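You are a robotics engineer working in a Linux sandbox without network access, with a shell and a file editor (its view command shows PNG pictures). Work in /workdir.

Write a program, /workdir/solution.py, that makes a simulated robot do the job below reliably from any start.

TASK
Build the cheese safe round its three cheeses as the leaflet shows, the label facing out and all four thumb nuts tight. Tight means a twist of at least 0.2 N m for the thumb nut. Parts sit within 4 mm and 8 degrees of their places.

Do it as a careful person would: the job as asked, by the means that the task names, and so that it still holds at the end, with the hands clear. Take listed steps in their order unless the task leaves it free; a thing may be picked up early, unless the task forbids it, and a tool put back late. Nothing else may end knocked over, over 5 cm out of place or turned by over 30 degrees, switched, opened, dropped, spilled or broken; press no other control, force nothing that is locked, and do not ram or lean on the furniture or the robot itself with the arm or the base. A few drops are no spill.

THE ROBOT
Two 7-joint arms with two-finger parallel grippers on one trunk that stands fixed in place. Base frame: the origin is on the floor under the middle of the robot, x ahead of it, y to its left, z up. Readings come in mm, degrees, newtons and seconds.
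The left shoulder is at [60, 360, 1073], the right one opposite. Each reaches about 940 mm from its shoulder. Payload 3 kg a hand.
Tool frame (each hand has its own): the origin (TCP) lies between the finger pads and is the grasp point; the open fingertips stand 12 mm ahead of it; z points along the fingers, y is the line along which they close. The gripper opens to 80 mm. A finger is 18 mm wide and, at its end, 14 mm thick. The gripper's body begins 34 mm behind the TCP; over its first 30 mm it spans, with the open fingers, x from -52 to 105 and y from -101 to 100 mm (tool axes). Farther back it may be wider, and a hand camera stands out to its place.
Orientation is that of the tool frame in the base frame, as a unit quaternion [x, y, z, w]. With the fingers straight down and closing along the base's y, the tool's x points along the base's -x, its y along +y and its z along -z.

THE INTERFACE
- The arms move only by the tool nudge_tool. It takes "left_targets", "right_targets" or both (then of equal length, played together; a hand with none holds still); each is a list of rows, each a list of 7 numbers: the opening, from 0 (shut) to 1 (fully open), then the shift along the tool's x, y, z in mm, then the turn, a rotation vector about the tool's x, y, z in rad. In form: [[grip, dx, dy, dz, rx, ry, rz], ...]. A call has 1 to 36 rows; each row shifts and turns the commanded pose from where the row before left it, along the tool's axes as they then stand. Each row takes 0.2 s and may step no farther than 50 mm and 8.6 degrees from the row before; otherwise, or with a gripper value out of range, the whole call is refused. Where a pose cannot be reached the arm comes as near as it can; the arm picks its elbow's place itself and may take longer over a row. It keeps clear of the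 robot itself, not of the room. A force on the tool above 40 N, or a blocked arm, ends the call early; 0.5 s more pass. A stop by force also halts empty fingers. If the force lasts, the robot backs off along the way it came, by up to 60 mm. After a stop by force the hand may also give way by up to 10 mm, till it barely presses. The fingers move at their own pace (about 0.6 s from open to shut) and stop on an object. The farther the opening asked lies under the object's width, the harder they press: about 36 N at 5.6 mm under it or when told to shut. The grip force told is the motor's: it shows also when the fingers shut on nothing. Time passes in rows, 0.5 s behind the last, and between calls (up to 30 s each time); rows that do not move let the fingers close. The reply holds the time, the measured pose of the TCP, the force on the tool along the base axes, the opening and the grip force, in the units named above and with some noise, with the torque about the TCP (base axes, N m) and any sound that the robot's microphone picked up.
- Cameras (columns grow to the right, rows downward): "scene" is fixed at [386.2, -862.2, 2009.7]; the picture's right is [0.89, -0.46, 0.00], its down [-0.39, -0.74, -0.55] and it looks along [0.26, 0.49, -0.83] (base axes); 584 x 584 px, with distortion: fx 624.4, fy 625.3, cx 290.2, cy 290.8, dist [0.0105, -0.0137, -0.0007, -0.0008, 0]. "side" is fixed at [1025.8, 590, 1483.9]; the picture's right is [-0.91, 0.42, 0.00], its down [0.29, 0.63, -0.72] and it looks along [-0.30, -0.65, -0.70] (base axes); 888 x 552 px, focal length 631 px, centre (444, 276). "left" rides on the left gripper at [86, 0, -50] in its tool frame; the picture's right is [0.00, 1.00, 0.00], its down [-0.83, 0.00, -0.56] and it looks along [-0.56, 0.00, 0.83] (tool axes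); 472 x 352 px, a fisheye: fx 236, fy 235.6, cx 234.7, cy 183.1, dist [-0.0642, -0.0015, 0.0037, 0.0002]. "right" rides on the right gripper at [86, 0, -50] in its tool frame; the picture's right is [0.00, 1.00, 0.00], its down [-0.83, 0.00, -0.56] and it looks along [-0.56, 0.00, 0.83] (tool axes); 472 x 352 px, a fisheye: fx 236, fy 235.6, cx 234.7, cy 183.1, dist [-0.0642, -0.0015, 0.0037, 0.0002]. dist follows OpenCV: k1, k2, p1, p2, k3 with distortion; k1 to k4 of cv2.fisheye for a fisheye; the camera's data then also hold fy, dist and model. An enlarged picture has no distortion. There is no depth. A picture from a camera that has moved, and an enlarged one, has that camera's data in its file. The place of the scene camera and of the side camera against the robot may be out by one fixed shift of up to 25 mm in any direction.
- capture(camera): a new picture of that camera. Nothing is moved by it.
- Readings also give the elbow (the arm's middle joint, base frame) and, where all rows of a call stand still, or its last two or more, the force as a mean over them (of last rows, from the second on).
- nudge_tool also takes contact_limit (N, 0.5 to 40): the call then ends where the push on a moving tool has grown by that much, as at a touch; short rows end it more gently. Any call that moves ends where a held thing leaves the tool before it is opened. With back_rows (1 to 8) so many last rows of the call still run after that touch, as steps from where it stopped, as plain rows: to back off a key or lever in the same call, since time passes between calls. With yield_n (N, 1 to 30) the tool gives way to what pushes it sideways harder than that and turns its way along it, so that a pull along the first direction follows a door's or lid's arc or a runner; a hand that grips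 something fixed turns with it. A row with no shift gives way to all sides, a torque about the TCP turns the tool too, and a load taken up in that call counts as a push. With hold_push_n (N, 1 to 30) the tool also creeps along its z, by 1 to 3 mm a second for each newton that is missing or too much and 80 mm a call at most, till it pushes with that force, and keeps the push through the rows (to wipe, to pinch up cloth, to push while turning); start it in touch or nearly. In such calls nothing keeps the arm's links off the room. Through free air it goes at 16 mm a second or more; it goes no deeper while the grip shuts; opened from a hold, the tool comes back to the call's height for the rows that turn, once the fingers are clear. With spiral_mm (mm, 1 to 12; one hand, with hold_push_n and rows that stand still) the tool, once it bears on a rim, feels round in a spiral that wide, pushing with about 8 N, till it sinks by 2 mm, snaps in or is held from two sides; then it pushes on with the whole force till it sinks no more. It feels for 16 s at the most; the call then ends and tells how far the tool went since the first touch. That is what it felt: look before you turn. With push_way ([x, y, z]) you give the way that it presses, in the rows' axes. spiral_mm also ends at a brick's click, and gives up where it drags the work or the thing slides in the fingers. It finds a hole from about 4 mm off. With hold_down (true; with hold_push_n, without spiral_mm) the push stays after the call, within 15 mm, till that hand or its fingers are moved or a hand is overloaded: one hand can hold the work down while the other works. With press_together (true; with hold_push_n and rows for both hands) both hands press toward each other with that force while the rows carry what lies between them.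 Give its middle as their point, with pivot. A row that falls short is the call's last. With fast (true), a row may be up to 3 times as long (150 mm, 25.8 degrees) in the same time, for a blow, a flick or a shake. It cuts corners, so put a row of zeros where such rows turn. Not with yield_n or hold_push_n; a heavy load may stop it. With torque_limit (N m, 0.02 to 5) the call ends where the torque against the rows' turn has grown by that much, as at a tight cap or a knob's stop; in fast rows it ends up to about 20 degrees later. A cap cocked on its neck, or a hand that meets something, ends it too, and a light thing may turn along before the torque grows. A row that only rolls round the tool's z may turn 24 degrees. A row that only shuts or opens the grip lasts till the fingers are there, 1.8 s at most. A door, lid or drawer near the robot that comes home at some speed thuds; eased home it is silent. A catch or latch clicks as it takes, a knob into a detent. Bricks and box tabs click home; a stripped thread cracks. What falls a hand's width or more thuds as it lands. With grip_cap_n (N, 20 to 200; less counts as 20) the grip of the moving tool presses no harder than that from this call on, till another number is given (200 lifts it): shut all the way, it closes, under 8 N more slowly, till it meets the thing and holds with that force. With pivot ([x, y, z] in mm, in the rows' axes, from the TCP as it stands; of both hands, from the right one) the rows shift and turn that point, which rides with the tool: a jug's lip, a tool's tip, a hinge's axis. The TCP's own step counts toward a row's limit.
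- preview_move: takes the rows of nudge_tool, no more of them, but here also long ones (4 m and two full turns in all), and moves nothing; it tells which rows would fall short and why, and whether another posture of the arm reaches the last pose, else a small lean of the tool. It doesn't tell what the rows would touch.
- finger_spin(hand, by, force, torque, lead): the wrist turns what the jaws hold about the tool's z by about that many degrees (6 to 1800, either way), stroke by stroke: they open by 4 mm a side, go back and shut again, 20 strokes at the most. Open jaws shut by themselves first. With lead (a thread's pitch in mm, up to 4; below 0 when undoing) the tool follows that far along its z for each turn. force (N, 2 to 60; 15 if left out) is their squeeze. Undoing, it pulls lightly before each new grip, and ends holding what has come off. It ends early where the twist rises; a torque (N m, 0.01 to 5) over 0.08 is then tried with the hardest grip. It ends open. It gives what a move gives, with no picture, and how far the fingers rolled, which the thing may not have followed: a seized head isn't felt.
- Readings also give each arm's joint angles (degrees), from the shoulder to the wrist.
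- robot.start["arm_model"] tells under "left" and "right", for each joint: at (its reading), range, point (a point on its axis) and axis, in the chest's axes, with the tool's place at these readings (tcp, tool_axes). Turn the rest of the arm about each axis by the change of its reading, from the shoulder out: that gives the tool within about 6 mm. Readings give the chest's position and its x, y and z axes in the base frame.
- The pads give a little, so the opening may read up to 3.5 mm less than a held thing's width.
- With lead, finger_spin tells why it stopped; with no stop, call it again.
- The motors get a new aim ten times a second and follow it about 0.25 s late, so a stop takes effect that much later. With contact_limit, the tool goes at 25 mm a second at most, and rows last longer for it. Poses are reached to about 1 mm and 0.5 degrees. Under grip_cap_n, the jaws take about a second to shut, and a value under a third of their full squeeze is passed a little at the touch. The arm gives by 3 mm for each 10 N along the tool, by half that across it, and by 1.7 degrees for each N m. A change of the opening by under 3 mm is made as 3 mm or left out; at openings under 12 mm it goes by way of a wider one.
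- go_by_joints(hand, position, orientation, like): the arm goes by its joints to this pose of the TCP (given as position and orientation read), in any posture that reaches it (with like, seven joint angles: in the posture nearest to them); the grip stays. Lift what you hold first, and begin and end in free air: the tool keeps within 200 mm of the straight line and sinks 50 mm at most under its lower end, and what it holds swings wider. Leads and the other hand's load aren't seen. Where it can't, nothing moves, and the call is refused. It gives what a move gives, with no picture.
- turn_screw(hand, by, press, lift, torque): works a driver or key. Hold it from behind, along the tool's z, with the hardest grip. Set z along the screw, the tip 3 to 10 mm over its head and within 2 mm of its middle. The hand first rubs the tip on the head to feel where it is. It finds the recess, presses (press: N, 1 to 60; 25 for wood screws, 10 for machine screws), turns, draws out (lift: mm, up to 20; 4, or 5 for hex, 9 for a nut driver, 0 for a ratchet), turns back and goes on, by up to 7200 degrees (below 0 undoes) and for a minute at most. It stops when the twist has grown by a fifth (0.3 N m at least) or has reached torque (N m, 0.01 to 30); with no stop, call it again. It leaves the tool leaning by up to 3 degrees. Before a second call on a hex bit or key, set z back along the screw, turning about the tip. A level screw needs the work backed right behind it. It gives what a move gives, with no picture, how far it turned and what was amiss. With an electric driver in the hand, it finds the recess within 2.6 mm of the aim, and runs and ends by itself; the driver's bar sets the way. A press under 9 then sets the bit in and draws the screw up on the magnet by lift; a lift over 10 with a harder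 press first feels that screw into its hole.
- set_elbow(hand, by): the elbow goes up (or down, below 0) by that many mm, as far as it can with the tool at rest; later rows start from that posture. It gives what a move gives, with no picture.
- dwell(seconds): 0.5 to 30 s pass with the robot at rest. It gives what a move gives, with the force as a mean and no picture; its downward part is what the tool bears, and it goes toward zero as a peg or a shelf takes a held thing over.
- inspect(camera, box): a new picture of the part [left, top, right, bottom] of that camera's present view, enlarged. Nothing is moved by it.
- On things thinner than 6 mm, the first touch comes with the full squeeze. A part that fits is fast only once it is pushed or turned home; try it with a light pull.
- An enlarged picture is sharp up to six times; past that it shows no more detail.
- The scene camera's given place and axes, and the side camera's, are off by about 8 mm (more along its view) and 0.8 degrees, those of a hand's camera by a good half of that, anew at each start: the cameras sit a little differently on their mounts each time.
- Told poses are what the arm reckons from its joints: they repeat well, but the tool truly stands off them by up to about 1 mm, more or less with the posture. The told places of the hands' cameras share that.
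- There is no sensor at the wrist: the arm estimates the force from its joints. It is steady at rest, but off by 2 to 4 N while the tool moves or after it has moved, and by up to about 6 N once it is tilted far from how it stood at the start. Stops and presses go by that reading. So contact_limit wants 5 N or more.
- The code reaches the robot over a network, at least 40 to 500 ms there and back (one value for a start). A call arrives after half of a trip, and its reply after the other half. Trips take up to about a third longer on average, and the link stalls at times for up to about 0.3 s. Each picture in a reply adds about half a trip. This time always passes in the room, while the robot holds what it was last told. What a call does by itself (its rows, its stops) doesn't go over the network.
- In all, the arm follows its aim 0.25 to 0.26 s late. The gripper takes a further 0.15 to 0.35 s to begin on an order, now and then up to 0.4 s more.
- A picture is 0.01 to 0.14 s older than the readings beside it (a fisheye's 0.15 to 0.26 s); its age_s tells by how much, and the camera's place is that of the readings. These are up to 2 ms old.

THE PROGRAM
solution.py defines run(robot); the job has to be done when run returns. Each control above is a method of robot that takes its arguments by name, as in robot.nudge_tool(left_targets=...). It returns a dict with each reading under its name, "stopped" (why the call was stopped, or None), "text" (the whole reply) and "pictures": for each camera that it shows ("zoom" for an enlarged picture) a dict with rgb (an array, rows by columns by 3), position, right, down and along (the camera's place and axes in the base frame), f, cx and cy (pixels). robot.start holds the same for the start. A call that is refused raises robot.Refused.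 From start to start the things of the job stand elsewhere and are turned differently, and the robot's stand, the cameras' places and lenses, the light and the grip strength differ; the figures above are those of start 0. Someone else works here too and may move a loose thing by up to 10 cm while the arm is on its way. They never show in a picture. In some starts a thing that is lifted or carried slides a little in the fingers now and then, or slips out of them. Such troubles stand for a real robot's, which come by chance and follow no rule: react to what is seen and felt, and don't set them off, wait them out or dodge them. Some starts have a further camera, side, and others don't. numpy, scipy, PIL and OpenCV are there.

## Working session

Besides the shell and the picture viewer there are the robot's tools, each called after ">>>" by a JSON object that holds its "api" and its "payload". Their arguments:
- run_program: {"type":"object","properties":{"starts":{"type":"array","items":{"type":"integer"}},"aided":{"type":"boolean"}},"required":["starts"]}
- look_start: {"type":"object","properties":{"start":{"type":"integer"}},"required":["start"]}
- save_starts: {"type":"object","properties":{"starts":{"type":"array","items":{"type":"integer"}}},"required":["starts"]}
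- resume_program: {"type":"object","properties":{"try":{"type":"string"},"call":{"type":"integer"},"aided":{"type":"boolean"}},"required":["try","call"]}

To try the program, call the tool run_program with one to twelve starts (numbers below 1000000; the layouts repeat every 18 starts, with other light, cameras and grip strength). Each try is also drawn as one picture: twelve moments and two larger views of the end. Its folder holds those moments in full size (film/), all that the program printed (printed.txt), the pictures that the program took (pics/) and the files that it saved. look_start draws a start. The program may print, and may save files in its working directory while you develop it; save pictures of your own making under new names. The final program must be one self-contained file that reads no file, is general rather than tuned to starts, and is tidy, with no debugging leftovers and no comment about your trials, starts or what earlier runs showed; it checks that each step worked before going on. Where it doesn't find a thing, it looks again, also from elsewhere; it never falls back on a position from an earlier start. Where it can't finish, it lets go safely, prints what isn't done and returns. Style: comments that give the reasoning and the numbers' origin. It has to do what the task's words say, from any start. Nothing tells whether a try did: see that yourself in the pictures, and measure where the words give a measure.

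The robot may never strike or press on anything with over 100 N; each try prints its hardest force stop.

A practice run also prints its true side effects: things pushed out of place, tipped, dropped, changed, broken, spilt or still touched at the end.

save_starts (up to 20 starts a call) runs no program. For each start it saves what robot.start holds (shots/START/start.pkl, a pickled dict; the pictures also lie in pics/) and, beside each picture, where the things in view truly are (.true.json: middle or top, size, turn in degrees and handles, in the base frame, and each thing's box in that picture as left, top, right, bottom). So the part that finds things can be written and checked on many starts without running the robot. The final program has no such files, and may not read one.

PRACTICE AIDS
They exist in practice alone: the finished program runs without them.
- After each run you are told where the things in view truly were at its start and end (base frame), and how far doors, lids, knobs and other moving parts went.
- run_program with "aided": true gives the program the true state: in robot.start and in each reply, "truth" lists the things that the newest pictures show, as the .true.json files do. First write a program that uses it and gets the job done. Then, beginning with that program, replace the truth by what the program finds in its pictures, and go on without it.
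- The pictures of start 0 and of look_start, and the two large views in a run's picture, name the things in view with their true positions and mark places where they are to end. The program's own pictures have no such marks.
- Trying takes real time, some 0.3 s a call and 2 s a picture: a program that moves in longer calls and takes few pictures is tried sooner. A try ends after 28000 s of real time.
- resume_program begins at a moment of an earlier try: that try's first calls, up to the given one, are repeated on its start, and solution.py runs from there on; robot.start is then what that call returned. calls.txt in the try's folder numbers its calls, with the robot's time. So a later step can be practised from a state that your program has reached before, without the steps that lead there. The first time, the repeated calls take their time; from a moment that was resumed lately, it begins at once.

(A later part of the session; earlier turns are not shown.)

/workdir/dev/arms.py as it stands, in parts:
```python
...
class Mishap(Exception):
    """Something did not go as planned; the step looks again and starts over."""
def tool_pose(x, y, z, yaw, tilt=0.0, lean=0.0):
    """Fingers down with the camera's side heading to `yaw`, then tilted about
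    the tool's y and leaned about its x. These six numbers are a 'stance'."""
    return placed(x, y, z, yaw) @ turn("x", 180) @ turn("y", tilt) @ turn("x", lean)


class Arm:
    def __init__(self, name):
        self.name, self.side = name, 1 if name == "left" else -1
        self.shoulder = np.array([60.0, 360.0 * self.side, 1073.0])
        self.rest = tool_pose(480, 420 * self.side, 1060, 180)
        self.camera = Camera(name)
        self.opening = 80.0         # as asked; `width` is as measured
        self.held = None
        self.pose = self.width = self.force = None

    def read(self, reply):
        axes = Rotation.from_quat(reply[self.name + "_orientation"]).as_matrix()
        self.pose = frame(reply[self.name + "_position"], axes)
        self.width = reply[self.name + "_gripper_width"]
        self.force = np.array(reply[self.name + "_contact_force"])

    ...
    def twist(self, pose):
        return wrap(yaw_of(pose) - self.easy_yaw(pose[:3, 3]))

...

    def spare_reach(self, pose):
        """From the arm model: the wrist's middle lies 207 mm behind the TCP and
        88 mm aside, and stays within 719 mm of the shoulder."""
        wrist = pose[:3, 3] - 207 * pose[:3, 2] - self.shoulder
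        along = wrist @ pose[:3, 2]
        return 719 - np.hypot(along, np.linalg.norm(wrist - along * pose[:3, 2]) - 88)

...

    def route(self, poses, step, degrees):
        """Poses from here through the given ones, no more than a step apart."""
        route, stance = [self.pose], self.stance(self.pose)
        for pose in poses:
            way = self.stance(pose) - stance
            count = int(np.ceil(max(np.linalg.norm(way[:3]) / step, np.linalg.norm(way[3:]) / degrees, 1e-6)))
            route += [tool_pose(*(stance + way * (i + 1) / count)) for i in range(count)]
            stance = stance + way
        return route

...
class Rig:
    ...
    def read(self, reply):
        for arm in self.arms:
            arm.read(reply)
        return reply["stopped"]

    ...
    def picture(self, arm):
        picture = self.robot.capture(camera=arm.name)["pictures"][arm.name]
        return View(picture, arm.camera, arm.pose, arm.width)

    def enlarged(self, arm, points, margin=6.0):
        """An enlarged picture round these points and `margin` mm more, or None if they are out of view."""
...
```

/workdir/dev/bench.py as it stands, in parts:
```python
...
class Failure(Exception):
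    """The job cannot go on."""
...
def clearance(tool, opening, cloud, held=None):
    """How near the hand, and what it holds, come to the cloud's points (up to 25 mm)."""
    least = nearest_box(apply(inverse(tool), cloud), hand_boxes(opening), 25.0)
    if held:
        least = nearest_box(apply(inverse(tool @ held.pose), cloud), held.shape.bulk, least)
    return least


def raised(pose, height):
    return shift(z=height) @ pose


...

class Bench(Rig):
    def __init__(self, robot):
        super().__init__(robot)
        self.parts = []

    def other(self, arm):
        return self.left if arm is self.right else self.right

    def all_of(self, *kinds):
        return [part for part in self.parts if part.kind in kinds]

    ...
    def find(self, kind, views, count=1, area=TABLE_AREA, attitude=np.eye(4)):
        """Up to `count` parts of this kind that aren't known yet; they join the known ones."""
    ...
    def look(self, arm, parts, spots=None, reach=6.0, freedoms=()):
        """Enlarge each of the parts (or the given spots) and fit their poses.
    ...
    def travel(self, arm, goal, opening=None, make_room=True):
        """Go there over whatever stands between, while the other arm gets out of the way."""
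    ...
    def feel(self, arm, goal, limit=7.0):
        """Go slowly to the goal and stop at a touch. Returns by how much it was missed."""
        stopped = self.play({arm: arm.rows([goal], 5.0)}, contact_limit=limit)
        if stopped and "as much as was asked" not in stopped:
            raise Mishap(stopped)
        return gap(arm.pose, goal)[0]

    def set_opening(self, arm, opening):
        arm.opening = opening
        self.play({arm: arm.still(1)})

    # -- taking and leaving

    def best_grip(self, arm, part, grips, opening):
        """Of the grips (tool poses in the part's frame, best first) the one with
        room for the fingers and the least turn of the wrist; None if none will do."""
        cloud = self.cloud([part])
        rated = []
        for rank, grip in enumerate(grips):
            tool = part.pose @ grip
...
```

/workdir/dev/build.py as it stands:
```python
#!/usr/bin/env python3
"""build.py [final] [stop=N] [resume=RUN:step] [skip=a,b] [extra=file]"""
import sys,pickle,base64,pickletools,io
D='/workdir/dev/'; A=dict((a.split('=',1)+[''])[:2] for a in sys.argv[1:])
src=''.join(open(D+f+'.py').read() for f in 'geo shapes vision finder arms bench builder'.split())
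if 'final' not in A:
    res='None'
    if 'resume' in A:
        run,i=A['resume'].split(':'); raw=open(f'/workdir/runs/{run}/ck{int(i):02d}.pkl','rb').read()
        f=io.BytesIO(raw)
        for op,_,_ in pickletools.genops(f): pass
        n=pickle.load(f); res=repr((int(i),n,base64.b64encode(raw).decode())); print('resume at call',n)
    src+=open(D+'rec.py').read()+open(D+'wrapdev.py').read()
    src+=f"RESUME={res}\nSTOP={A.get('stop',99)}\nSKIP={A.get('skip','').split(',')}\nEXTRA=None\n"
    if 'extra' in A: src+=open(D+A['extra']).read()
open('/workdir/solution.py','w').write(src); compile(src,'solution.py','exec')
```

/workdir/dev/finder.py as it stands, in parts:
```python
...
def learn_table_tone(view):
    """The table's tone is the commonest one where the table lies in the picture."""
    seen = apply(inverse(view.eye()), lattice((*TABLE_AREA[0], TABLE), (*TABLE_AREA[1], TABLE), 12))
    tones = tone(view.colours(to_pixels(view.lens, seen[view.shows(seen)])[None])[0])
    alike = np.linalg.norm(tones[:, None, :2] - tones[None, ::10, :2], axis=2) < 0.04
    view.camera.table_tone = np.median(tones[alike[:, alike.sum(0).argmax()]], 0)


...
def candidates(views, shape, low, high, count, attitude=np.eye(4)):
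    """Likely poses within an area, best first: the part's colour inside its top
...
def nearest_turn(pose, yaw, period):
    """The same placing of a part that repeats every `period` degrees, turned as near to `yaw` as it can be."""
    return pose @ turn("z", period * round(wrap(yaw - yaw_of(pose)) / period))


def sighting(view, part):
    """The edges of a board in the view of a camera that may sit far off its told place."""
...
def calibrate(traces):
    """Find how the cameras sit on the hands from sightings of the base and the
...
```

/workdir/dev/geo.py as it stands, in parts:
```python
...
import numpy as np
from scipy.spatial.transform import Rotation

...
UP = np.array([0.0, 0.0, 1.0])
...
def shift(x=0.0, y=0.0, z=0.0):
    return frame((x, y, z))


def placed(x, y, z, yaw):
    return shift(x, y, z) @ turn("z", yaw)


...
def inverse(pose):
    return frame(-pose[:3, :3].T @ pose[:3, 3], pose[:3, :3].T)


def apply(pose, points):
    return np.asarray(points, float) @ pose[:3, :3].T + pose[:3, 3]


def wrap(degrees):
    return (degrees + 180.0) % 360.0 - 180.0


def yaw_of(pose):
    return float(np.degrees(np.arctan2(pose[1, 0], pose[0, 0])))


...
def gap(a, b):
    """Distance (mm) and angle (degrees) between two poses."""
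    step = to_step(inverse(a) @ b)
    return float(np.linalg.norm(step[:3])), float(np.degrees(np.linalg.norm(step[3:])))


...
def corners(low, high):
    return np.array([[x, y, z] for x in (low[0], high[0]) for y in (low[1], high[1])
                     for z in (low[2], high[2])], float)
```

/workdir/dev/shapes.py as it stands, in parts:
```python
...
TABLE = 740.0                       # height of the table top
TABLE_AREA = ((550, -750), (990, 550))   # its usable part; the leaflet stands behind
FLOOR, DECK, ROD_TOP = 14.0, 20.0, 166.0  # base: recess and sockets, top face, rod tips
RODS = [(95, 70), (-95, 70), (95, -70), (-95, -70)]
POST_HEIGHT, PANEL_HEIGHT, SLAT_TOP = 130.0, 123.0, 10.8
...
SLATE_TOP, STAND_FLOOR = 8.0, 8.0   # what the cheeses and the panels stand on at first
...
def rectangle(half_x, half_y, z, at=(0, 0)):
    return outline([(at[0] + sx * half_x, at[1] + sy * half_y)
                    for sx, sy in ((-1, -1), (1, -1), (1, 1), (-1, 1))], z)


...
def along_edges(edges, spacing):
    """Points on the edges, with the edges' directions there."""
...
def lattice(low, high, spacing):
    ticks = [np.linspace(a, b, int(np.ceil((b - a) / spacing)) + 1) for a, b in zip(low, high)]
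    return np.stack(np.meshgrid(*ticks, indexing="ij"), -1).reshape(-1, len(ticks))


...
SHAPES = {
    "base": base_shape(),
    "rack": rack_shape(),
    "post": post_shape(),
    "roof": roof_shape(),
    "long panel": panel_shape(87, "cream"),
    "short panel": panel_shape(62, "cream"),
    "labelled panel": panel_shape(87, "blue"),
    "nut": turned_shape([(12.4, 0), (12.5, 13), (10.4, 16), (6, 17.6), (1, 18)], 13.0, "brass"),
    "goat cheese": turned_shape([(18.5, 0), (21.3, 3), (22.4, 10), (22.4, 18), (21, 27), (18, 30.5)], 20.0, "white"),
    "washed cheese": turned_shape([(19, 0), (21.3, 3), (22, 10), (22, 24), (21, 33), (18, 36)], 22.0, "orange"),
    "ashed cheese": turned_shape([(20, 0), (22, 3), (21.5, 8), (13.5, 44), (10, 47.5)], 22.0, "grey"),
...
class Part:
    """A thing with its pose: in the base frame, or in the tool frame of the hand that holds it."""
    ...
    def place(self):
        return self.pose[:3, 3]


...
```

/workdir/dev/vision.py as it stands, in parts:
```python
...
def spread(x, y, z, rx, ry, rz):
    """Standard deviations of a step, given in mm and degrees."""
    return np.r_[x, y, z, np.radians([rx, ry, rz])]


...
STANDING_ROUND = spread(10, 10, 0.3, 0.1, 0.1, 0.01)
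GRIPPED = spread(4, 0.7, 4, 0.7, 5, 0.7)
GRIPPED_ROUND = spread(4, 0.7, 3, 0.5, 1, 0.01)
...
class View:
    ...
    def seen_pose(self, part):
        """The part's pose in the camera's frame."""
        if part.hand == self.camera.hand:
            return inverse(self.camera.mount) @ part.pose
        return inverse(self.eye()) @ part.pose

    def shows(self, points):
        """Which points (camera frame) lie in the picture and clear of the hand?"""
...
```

```bash
cd /workdir/dev; python3 - <<'E'
s=open('geo.py').read()
s=s.replace("from scipy.spatial.transform import Rotation","from scipy.sparse import coo_matrix\nfrom scipy.sparse.csgraph import dijkstra\nfrom scipy.spatial.transform import Rotation")
open('geo.py','w').write(s)
s=open('arms.py').read()
a=s.index('    def spare_reach'); b=s.index('    def route(')
s=s[:a]+'''    def spare_reach(self, places, fingers=-UP):
        """From the arm model: the wrist's middle lies 207 mm behind the TCP and
        88 mm aside, and stays within 719 mm of the shoulder."""
        wrist = places - 207 * fingers - self.shoulder
        return 719 - np.hypot(wrist @ fingers, np.linalg.norm(np.cross(wrist, fingers), axis=-1) - 88)

    def reaches(self, pose, spare=8.0):
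        return self.spare_reach(pose[:3, 3], pose[:3, 2]) >= spare and abs(self.twist(pose)) < 145

'''+s[b:]
open('arms.py','w').write(s)
s=open('vision.py').read()
s=s.replace("GRIPPED = ","LYING = spread(10, 10, 10, 3, 3, 3)\nGRIPPED = ",1)
open('vision.py','w').write(s)
s=open('bench.py').read()
a=s.index('    # -- taking and leaving')
s=s[:a]+'''    def adjust(self, arm, goal):
        """Friction in the joints leaves the tool up to 1 mm off; a second and third go take most of that out."""
        for _ in range(3):
            self.move({arm: [goal]}, settle=1)
            if gap(arm.pose, goal)[0] < 0.45:
                break

    # -- taking and leaving

    def best_grip(self, arm, part, grips):
        """The grip with most room for the fingers and least turn of the wrist; None if none will do."""
        cloud, best, least = self.cloud([part]), None, np.inf
        for grip in grips:
            tool = part.pose @ grip.pose
            if arm.reaches(tool) and grip.drawback < least:
                room = clearance(tool, grip.opening, cloud)
                cost = grip.drawback + 40 / max(room, 0.1) + abs(arm.twist(tool)) / 90
                if room > 1.5 and cost < least:
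                    best, least = grip, cost
        return best

    def approach(self, arm, part, grips):
        """Look at the part from just above it, again if it isn't where it was; then
        bring the open fingers round it. Returns the grip, or None if this arm has none."""
        for _ in range(5):
            grip = self.best_grip(arm, part, grips)
            if grip is None:
                return None
            self.travel(arm, part.pose @ grip.pose @ shift(z=-grip.hover), grip.opening)
            before = part.pose
            if self.look(arm, [part]):
                self.search(part)
            elif gap(before, part.pose)[0] < 8 and self.best_grip(arm, part, [grip]):
                self.reach_round(arm, part.pose @ grip.pose, grip)
                return grip
        raise Mishap(f"the {part.kind} can't be made out from close by")

    def reach_round(self, arm, goal, grip):
        self.move({arm: [goal @ shift(z=-grip.depth - 5)]})
        if self.feel(arm, goal) > 2.5:
            self.move({arm: [goal @ shift(z=-grip.hover)]})
            raise Mishap("the fingers met something on their way round a part")

    def close_on(self, arm, part, grip):
        """Shut the fingers and check by their opening that the part is between them."""
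        self.set_opening(arm, grip.shut)
        if not grip.width - 4.5 < arm.width < grip.width + 2.5:      # the pads give by up to 3.5 mm
            width = arm.width
            self.set_opening(arm, grip.opening)
            self.move({arm: [arm.pose @ shift(z=-grip.hover)]})
            raise Mishap(f"the fingers stopped at {width:.0f} mm, not on the {part.kind}")
        part.pose, part.hand = inverse(grip.settled), arm.name
        arm.held, arm.grip = part, grip

    def take(self, arm, part, grips):
        grip = self.approach(arm, part, grips)
        if grip:
            self.close_on(arm, part, grip)
        return grip

    def let_go(self, arm):
        part, grip = arm.held, arm.grip
        part.pose, part.hand, arm.held = arm.pose @ part.pose, None, None
        self.set_opening(arm, grip.opening)
        self.move({arm: [arm.pose @ shift(z=-grip.hover)]}, settle=1)

    def tool_for(self, arm, pose, height=0.0):
        """Where the tool has to be for the held part to be this high over a pose."""
        return raised(pose, height) @ inverse(arm.held.pose)

    def put_down(self, arm, pose):
        """Stand the held part on the table."""
        part = arm.held
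        self.travel(arm, self.tool_for(arm, pose, 15))
        self.check_hold(arm)
        self.move({arm: [self.tool_for(arm, pose, 6)]})
        self.feel(arm, self.tool_for(arm, pose, -0.7))
        self.let_go(arm)
        part.pose = pose
        if self.look(arm, [part]):
            self.search(part)

    def check_hold(self, arm):
        if self.look(arm, [arm.held]):
            raise Mishap(f"the {arm.held.kind} doesn't sit in the fingers as it did")

    def search(self, part):
        raise Failure(f"the {part.kind} is not to be found")
'''
s=s.replace('''class Bench(Rig):''','''class Grip:
    """A way to hold a part: the tool's pose in the part's frame, the part's width
    there, and how far the fingertips go down beside it."""

    def __init__(self, pose, width, depth, hover=45.0, drawback=0.0, settled=None, shut=0.0):
        self.pose, self.width, self.depth, self.hover, self.drawback = pose, width, depth, hover, drawback
        self.opening, self.shut = width + 13, shut
        self.settled = pose if settled is None else settled     # once the pads have lined the part up


class Bench(Rig):''')
open('bench.py','w').write(s)
s=open('arms.py').read()
s=s.replace("        self.held = None\n","        self.held = self.grip = None\n")
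open('arms.py','w').write(s)
E
cat > builder.py <<'E'


# ----------------------------------------------------------------------------
# Grips
# ----------------------------------------------------------------------------

def roof_grips():
    """By the handle. Where the arm is too short for that the hand leans; the light roof turns with the pads."""
    return [Grip(tool_pose(0, 0, 27, yaw, 0, lean), 16, 19, hover=70, drawback=abs(lean),
                 settled=tool_pose(0, 0, 27, yaw))
            for lean in (0, 3, -3, 6, -6, 9, -9, 12, -12) for yaw in (0, 180)]


def rim_grips():
    """One finger in the base's recess, one outside its long edge. Off the middle,
    away from the camera's side, so that the camera clears the rod."""
    return [Grip(tool_pose(-side * along, 69.7 * edge, 27.5, 90 - 90 * side), 46.6, 5, hover=60)
            for along in (15, 22, 30) for side in (-1, 1) for edge in (-1, 1)]


def rack_grips():
    """By an end bar, 11 mm towards the camera, so that the rod passes between the hand's body and the camera."""
    return [Grip(tool_pose(82 * end, 11 * side, 25.5, 90 * side), 8, 15, hover=70)
            for end in (-1, 1) for side in (-1, 1)]


def post_grips():
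    return [Grip(tool_pose(0, 0, POST_HEIGHT - 5, yaw), 26, 17) for yaw in (0, 90, 180, 270)]


# ----------------------------------------------------------------------------
# Sliding the base
# ----------------------------------------------------------------------------

def slide_route(start, obstacles, grip, arm, goal_cost):
    """The base's poses on the cheapest way to a good goal, on a lattice of 10 mm
    and 5 degrees. goal_cost takes a function that carries a point of the base to
    all poses of the lattice, and their yaws."""
    low, high = np.array(TABLE_AREA)
    free = np.pad(np.ones((high - low) // 2, np.uint8), 1)

    def cells(points):
        return tuple(np.moveaxis(((points[..., :2] - low) / 2 + 1).astype(int).clip(0, np.array(free.shape) - 1), -1, 0))

    free[cells(obstacles)] = 0
    room_map = 2 * cv2.distanceTransform(free, cv2.DIST_L2, 5)
    steps = np.stack(np.meshgrid(np.arange(-30, 11), np.arange(-55, 11), np.arange(-9, 10), indexing="ij"), -1)
    x, y, yaws = np.moveaxis(steps * (10, 10, 5) + (*start[:2, 3], yaw_of(start)), -1, 0)
    cos, sin = np.cos(np.radians(yaws)), np.sin(np.radians(yaws))

    def carried(point):
        return np.stack([x + cos * point[0] - sin * point[1], y + sin * point[0] + cos * point[1],
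                         np.full(x.shape, TABLE + point[2])], -1)

    fingers = apply(grip.pose, corners((-9, -grip.opening / 2 - 14, 0), (9, grip.opening / 2 + 14, 0)))
    outline = np.vstack([along_edges(rectangle(118, 93, 0), 12)[0], corners((-118, -93, 0), (118, 93, 0)), fingers])
    room = np.min([room_map[cells(carried(point))] for point in outline], 0)
    toll = np.where((room > 3) & (arm.spare_reach(carried(grip.pose[:3, 3])) > 6), 1 + 150 / room.clip(3) ** 2, np.inf)
    number = np.arange(toll.size).reshape(toll.shape)
    first = number[(steps == 0).all(-1)][0]
    toll.flat[first] = 1
    inner = np.argwhere(np.isfinite(toll))
    links = []
    for move in lattice((-1, -1, -1), (1, 1, 1), 1).astype(int):
        a, b = tuple(inner.T), tuple((inner + move).clip(0, np.array(toll.shape) - 1).T)
        links.append(np.column_stack([number[a], number[b], 10 * np.linalg.norm(move) * toll[b]]))
    links = np.vstack(links)
    links = links[np.isfinite(links[:, 2]) & (links[:, 0] != links[:, 1])]
    graph = coo_matrix((links[:, 2], links[:, :2].T.astype(int)), shape=(toll.size,) * 2)
    cost, before = dijkstra(graph, indices=first, return_predecessors=True)
    cost = cost + np.where(room > 12, goal_cost(carried, yaws), np.inf).ravel()
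    if not np.isfinite(cost.min()):
        raise Failure("there is no way to slide the base to where the arm can work on it")
    route = [cost.argmin()]
    while route[-1] != first:
        route.append(before[route[-1]])
    return [placed(x.flat[i], y.flat[i], TABLE, yaws.flat[i]) for i in route[::-1]]


# ----------------------------------------------------------------------------
# The job
# ----------------------------------------------------------------------------

CHEESES = {"goat cheese": -52, "ashed cheese": 0, "washed cheese": 52}     # along the rack, as the leaflet shows
PANELS = ("labelled panel", "long panel", "short panel")

# Stances (x, y, z, yaw) of the left and right hand for the first look round.
# They are high above everything, and far enough apart in yaw to tell a shift
# of the camera on its hand from a shift of what it sees.
LOOK_ROUND = [((590, 250, 1080, 180), (610, -260, 1080, 180)),
              ((660, -20, 1020, 180), (740, -330, 1010, 110)),
              ((720, 90, 1010, 90), (680, -480, 1010, 180)),
              ((720, 330, 1010, 110), (760, -330, 1010, 270))]


class Builder(Bench):
    def steps(self):
        steps = [("look round", self.survey), ("clear the roof out of the way", self.park_roof),
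                 ("bring the base within reach", self.fetch_base), ("rack", self.fit_rack),
                 ("slide the base to the work place", self.slide_to_work)]
        return steps

    def carry_out(self, step):
        step()

    def stand_down(self):
        pass

    @property
    def base(self):
        return self.all_of("base")[0]

    def built(self):
        return [part for part in self.parts if part.seat is not None]

    def follow_base(self):
        for part in self.built():
            part.pose = self.base.pose @ part.seat

    # -- step 0: what is where

    def survey(self):
        views, sightings = [], []
        for stances in LOOK_ROUND:
            self.move({arm: [tool_pose(*stance)] for arm, stance in zip(self.arms, stances)}, settle=2)
            views += [self.picture(arm) for arm in self.arms]
            if not self.parts:
                for view in views:
                    learn_table_tone(view)
                for kind in ("base", "roof"):
                    pose = candidates(views[1:], SHAPES[kind], *TABLE_AREA, 1)[0]
                    self.parts.append(Part(kind, nearest_turn(pose, -90, 180)))
            for view in views[-2:]:
                for part in self.parts:
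                    seen = apply(view.seen_pose(part), part.shape.points)
                    if view.shows(seen).mean() > 0.7 and np.linalg.norm(seen, axis=1).mean() < 520:
                        arm = getattr(self, view.camera.hand)
                        sightings.append(sighting(self.enlarged(arm, apply(part.pose, part.shape.points), 15), part))
        sightings = calibrate(filter(None, sightings))
        self.sightings = [(t.view.camera.hand, t.part.kind) for t in sightings]
        for kind, count, foot in [("rack", 1, 0), ("slate", 1, 0), *[(cheese, 1, SLATE_TOP) for cheese in CHEESES],
                                  ("post", 4, 0), ("nut", 4, 0), ("labelled panel", 1, STAND_FLOOR),
                                  ("long panel", 1, STAND_FLOOR), ("short panel", 2, STAND_FLOOR)]:
            if len(self.find(kind, views, count, attitude=shift(z=foot))) < count:
                raise Failure(f"a {kind} is not to be found")
        self.parts += [Part("stand", panel.pose @ shift(z=-STAND_FLOOR)) for panel in self.all_of(*PANELS)]

    # -- step 1: the base, where the right arm reaches all four rods

    def park_roof(self):
        """The base has to pass where the roof lies. The roof waits at the table's
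        right end, crosswise, with its middle 70 mm inside the edge."""
        arm, roof = self.right, self.all_of("roof")[0]
        if not self.take(arm, roof, roof_grips()):
            raise Failure("the roof is out of reach")
        self.move({arm: [raised(arm.pose, 30)]})
        cloud = self.cloud()
        spots = [placed(x, TABLE_AREA[0][1] + 70, TABLE, yaw) for x in range(680, 780, 30) for yaw in (0, 180)]
        self.put_down(arm, max(spots, key=lambda spot: clearance(self.tool_for(arm, spot), 16, cloud, roof)
                               - abs(arm.twist(self.tool_for(arm, spot))) / 5))

    def slide_base(self, grip, goal_cost):
        """With the fingers shut on the base or its rack."""
        arm, base = self.right, self.base
        route = slide_route(base.pose, self.cloud([base, *self.built()]), grip, arm, goal_cost)
        hold = inverse(base.pose) @ arm.pose
        self.move({arm: [pose @ hold for pose in route[:0:-2][::-1]]}, step=30, settle=1)
        base.pose = arm.pose @ inverse(hold)
        base.pose = placed(*base.place[:2], TABLE, yaw_of(base.pose))
        self.follow_base()

    def rack_seat_grips(self, spare):
        """The rack's grips that the arm can also keep at the base."""
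        return [grip for grip in rack_grips()
                if self.right.reaches(self.base.pose @ shift(z=FLOOR) @ grip.pose, spare)]

    def fetch_base(self):
        arm, base = self.right, self.base

        def goal_cost(carried, yaws):
            spare = np.max([arm.spare_reach(carried(grip.pose[:3, 3])) for grip in rack_grips()], 0)
            return np.where(spare > 35, 0, np.inf)

        for _ in range(3):
            if self.rack_seat_grips(20):
                return
            grip = self.take(arm, base, rim_grips())
            if not grip:
                raise Failure("the base is out of reach")
            base.pose, base.hand, arm.held = arm.pose @ base.pose, None, None
            self.slide_base(grip, goal_cost)
            self.set_opening(arm, grip.opening)
            self.move({arm: [raised(arm.pose, grip.hover)]}, settle=1)
            if self.look(arm, [base]):
                self.search(base)
        raise Failure("the base doesn't come along")

    # -- setting parts in

    def line_up(self, arm, seat, height):
        """Hold the part `height` mm over its seat, by pictures that show it together with the base."""
        part = arm.held
        for _ in range(4):
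            if self.look(arm, [part, self.base]):
                raise Mishap(f"the {part.kind} or the base isn't where it should be")
            self.follow_base()
            goal = self.tool_for(arm, self.base.pose @ seat, height)
            distance, angle = gap(arm.pose @ part.pose, goal @ part.pose)
            self.move({arm: [goal]}, settle=1)
            if distance < 1.5 and angle < 1:
                return

    def ease_in(self, arm, target, above, below, nudge=0.8):
        """Lower the held part from `above` to `below` mm over the target. Where
        it lands on a rim instead, lift it and try a little to each side."""
        for dx, dy in [(0, 0), (0, 0), (1, 0), (-1, 0), (0, 1), (0, -1), (1, 1), (-1, -1), (1, -1), (-1, 1)]:
            aim = target @ shift(nudge * dx, nudge * dy)
            self.adjust(arm, self.tool_for(arm, aim, above))
            goal = self.tool_for(arm, aim, below)
            self.feel(arm, goal)
            if arm.pose[2, 3] - goal[2, 3] < 2.5:
                return
        raise Mishap(f"the {arm.held.kind} doesn't go in")

    # -- step 2: the rack

    def fit_rack(self):
        arm, rack = self.right, self.all_of("rack")[0]
        rack.pose = nearest_turn(rack.pose, yaw_of(self.base.pose), 180)
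        grip = self.take(arm, rack, self.rack_seat_grips(15))
        if not grip:
            raise Failure("the rack is out of reach")
        seat = shift(z=FLOOR)
        self.move({arm: [raised(arm.pose, 30)]})
        self.travel(arm, self.tool_for(arm, self.base.pose @ seat, ROD_TOP))
        self.line_up(arm, seat, ROD_TOP)
        self.move({arm: [self.tool_for(arm, self.base.pose @ seat, 30)]}, step=25, settle=1)
        self.line_up(arm, seat, 30)
        self.ease_in(arm, self.base.pose @ seat, 9, -0.5)
        rack.pose, rack.hand, arm.held, rack.seat = arm.pose @ rack.pose, None, None, seat

    def slide_to_work(self):
        arm = self.right

        def goal_cost(carried, yaws):
            spare = np.min([arm.spare_reach(carried((*rod, ROD_TOP + POST_HEIGHT))) for rod in RODS], 0)
            return np.where(spare > 25, 4 * np.abs(wrap(yaws + 90)) + 3 * np.maximum(80 - spare, 0), np.inf)

        self.slide_base(arm.grip, goal_cost)
        self.set_opening(arm, arm.grip.opening)
        self.move({arm: [raised(arm.pose, ROD_TOP)]}, step=30, settle=1)
        self.look(arm, [self.base, *self.built()])
E
./build.py
```

```text
(no output)
```

>>> {"api": "run_program", "payload": {"starts": [0,13]}}

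```text
start 0: the program ran to its end; ended at 32 s after 21 calls; force stops 0; side effects: none; picture: runs/008_start0/film.png
truly, at the start (base frame, mm): cheese safe base middle [801.0, -130.0, 823.0], turned -88.0 degrees; grooved post middle [770.0, 196.0, 805.0], turned -58.0 degrees; grooved post middle [627.0, 131.0, 805.0], turned 57.0 degrees; grooved post middle [747.0, 125.0, 805.0], turned -6.0 degrees; grooved post middle [639.0, 236.0, 805.0], turned -154.0 degrees; slatted rack middle [616.0, -448.0, 754.0], turned -92.0 degrees; goat cheese middle [641.0, -193.0, 763.0], turned -89.0 degrees; ashed cheese middle [642.0, -268.0, 772.0], turned -89.0 degrees; washed cheese middle [639.0, -118.0, 766.0], turned -89.0 degrees; long gauze panel middle [864.0, 286.0, 810.0], turned 9.0 degrees; short gauze panel middle [872.0, 235.0, 810.0], turned 9.0 degrees; short gauze panel middle [880.0, 184.0, 810.0], turned 9.0 degrees; labelled gauze panel middle [888.0, 127.0, 810.0], turned 9.0 degrees; cheese safe roof middle [832.0, -442.0, 757.0], turned -101.0 degrees; thumb nut middle [620.0, -21.0, 749.0], turned -112.0 degrees; thumb nut middle [599.0, 32.0, 749.0], turned -76.0 degrees
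truly, at the end (base frame, mm): cheese safe base middle [801.0, -130.0, 823.0], turned -88.0 degrees; grooved post middle [770.0, 196.0, 805.0], turned -58.0 degrees; grooved post middle [627.0, 131.0, 805.0], turned 57.0 degrees; grooved post middle [747.0, 125.0, 805.0], turned -6.0 degrees; grooved post middle [639.0, 236.0, 805.0], turned -154.0 degrees; slatted rack middle [616.0, -448.0, 754.0], turned -92.0 degrees; goat cheese middle [641.0, -193.0, 763.0], turned -89.0 degrees; ashed cheese middle [642.0, -268.0, 772.0], turned -89.0 degrees; washed cheese middle [639.0, -118.0, 766.0], turned -89.0 degrees; long gauze panel middle [864.0, 286.0, 810.0], turned 9.0 degrees; short gauze panel middle [872.0, 235.0, 810.0], turned 9.0 degrees; short gauze panel middle [880.0, 184.0, 810.0], turned 9.0 degrees; labelled gauze panel middle [888.0, 127.0, 810.0], turned 9.0 degrees; cheese safe roof middle [879.0, -416.0, 757.0], turned -100.0 degrees; thumb nut middle [620.0, -21.0, 749.0], turned -112.0 degrees; thumb nut middle [599.0, 32.0, 749.0], turned -76.0 degrees
0 look round 16; 
FAILED clear the roof out of the way Failure('the roof is not to be found')

start 13: the program ran to its end; ended at 95 s after 63 calls; force stops 0; side effects: safe rack is still touched; picture: runs/008_start13/film.png
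truly, at the start (base frame, mm): cheese safe base middle [836.0, -78.0, 823.0], turned -96.0 degrees; grooved post middle [632.0, 123.0, 805.0], turned -81.0 degrees; grooved post middle [622.0, 169.0, 805.0], turned 104.0 degrees; grooved post middle [625.0, 239.0, 805.0], turned -4.0 degrees; grooved post middle [672.0, 317.0, 805.0], turned 176.0 degrees; slatted rack middle [659.0, -440.0, 754.0], turned -97.0 degrees; goat cheese middle [623.0, -211.0, 763.0], turned -92.0 degrees; ashed cheese middle [621.0, -286.0, 772.0], turned -92.0 degrees; washed cheese middle [625.0, -136.0, 766.0], turned -92.0 degrees; long gauze panel middle [793.0, 323.0, 810.0], turned 8.0 degrees; short gauze panel middle [800.0, 272.0, 810.0], turned 8.0 degrees; short gauze panel middle [807.0, 220.0, 810.0], turned 8.0 degrees; labelled gauze panel middle [814.0, 163.0, 810.0], turned 8.0 degrees; cheese safe roof middle [876.0, -413.0, 757.0], turned -90.0 degrees; thumb nut middle [598.0, -14.0, 749.0], turned -105.0 degrees; thumb nut middle [610.0, 56.0, 749.0], turned -120.0 degrees
truly, at the end (base frame, mm): cheese safe base middle [827.0, -87.0, 823.0], turned -101.0 degrees; grooved post middle [632.0, 123.0, 805.0], turned -81.0 degrees; grooved post middle [622.0, 169.0, 805.0], turned 104.0 degrees; grooved post middle [625.0, 239.0, 805.0], turned -4.0 degrees; grooved post middle [672.0, 317.0, 805.0], turned 176.0 degrees; slatted rack middle [827.0, -87.0, 768.0], turned -101.0 degrees; goat cheese middle [623.0, -211.0, 763.0], turned -92.0 degrees; ashed cheese middle [621.0, -286.0, 772.0], turned -92.0 degrees; washed cheese middle [625.0, -136.0, 766.0], turned -92.0 degrees; long gauze panel middle [793.0, 323.0, 810.0], turned 8.0 degrees; short gauze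 panel middle [800.0, 272.0, 810.0], turned 8.0 degrees; short gauze panel middle [807.0, 220.0, 810.0], turned 8.0 degrees; labelled gauze panel middle [814.0, 163.0, 810.0], turned 8.0 degrees; cheese safe roof middle [679.0, -680.0, 757.0], turned -180.0 degrees; thumb nut middle [598.0, -14.0, 749.0], turned -105.0 degrees; thumb nut middle [610.0, 56.0, 749.0], turned -120.0 degrees
0 look round 18; 1 clear the roof out of the way 31; 2 bring the base within reach 16; 3 rack 30; 
FAILED slide the base to the work place Failure('there is no way to slide the base to where the arm can work on it')
```

```bash
cd /workdir && ls && ls dev runs && wc -l dev/*.py
```

```text
dev
pics
runs
shots
solution.py
start0
dev:
arms.py
bench.py
build.py
builder.py
devtools.py
e1.py
e2.py
e3.py
e4.py
e5.py
finder.py
geo.py
lib0.py
m1.py
m2.py
m3.py
m4.py
m5.py
meas.py
mont.py
rec.py
shapes.py
v1.py
v2.py
v3.py
v4.py
v5.py
vision.py
wrapdev.py

runs:
002_start0
003_start0
004_start0
005_start0
005_start11
005_start12
005_start14
005_start2
005_start5
006_start0
007_start0
007_start1
007_start10
007_start13
007_start15
007_start16
007_start3
007_start4
007_start6
007_start7
007_start8
007_start9
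008_start0
008_start13
   129 dev/arms.py
   230 dev/bench.py
    16 dev/build.py
   252 dev/builder.py
    51 dev/devtools.py
    30 dev/e1.py
    42 dev/e2.py
    15 dev/e3.py
    28 dev/e4.py
    20 dev/e5.py
   181 dev/finder.py
    73 dev/geo.py
    56 dev/lib0.py
     9 dev/m1.py
    23 dev/m2.py
    33 dev/m3.py
    17 dev/m4.py
    17 dev/m5.py
    65 dev/meas.py
    13 dev/mont.py
    23 dev/rec.py
   191 dev/shapes.py
    26 dev/v1.py
    31 dev/v2.py
    39 dev/v3.py
    25 dev/v4.py
    13 dev/v5.py
   286 dev/vision.py
    61 dev/wrapdev.py
  1995 total
```

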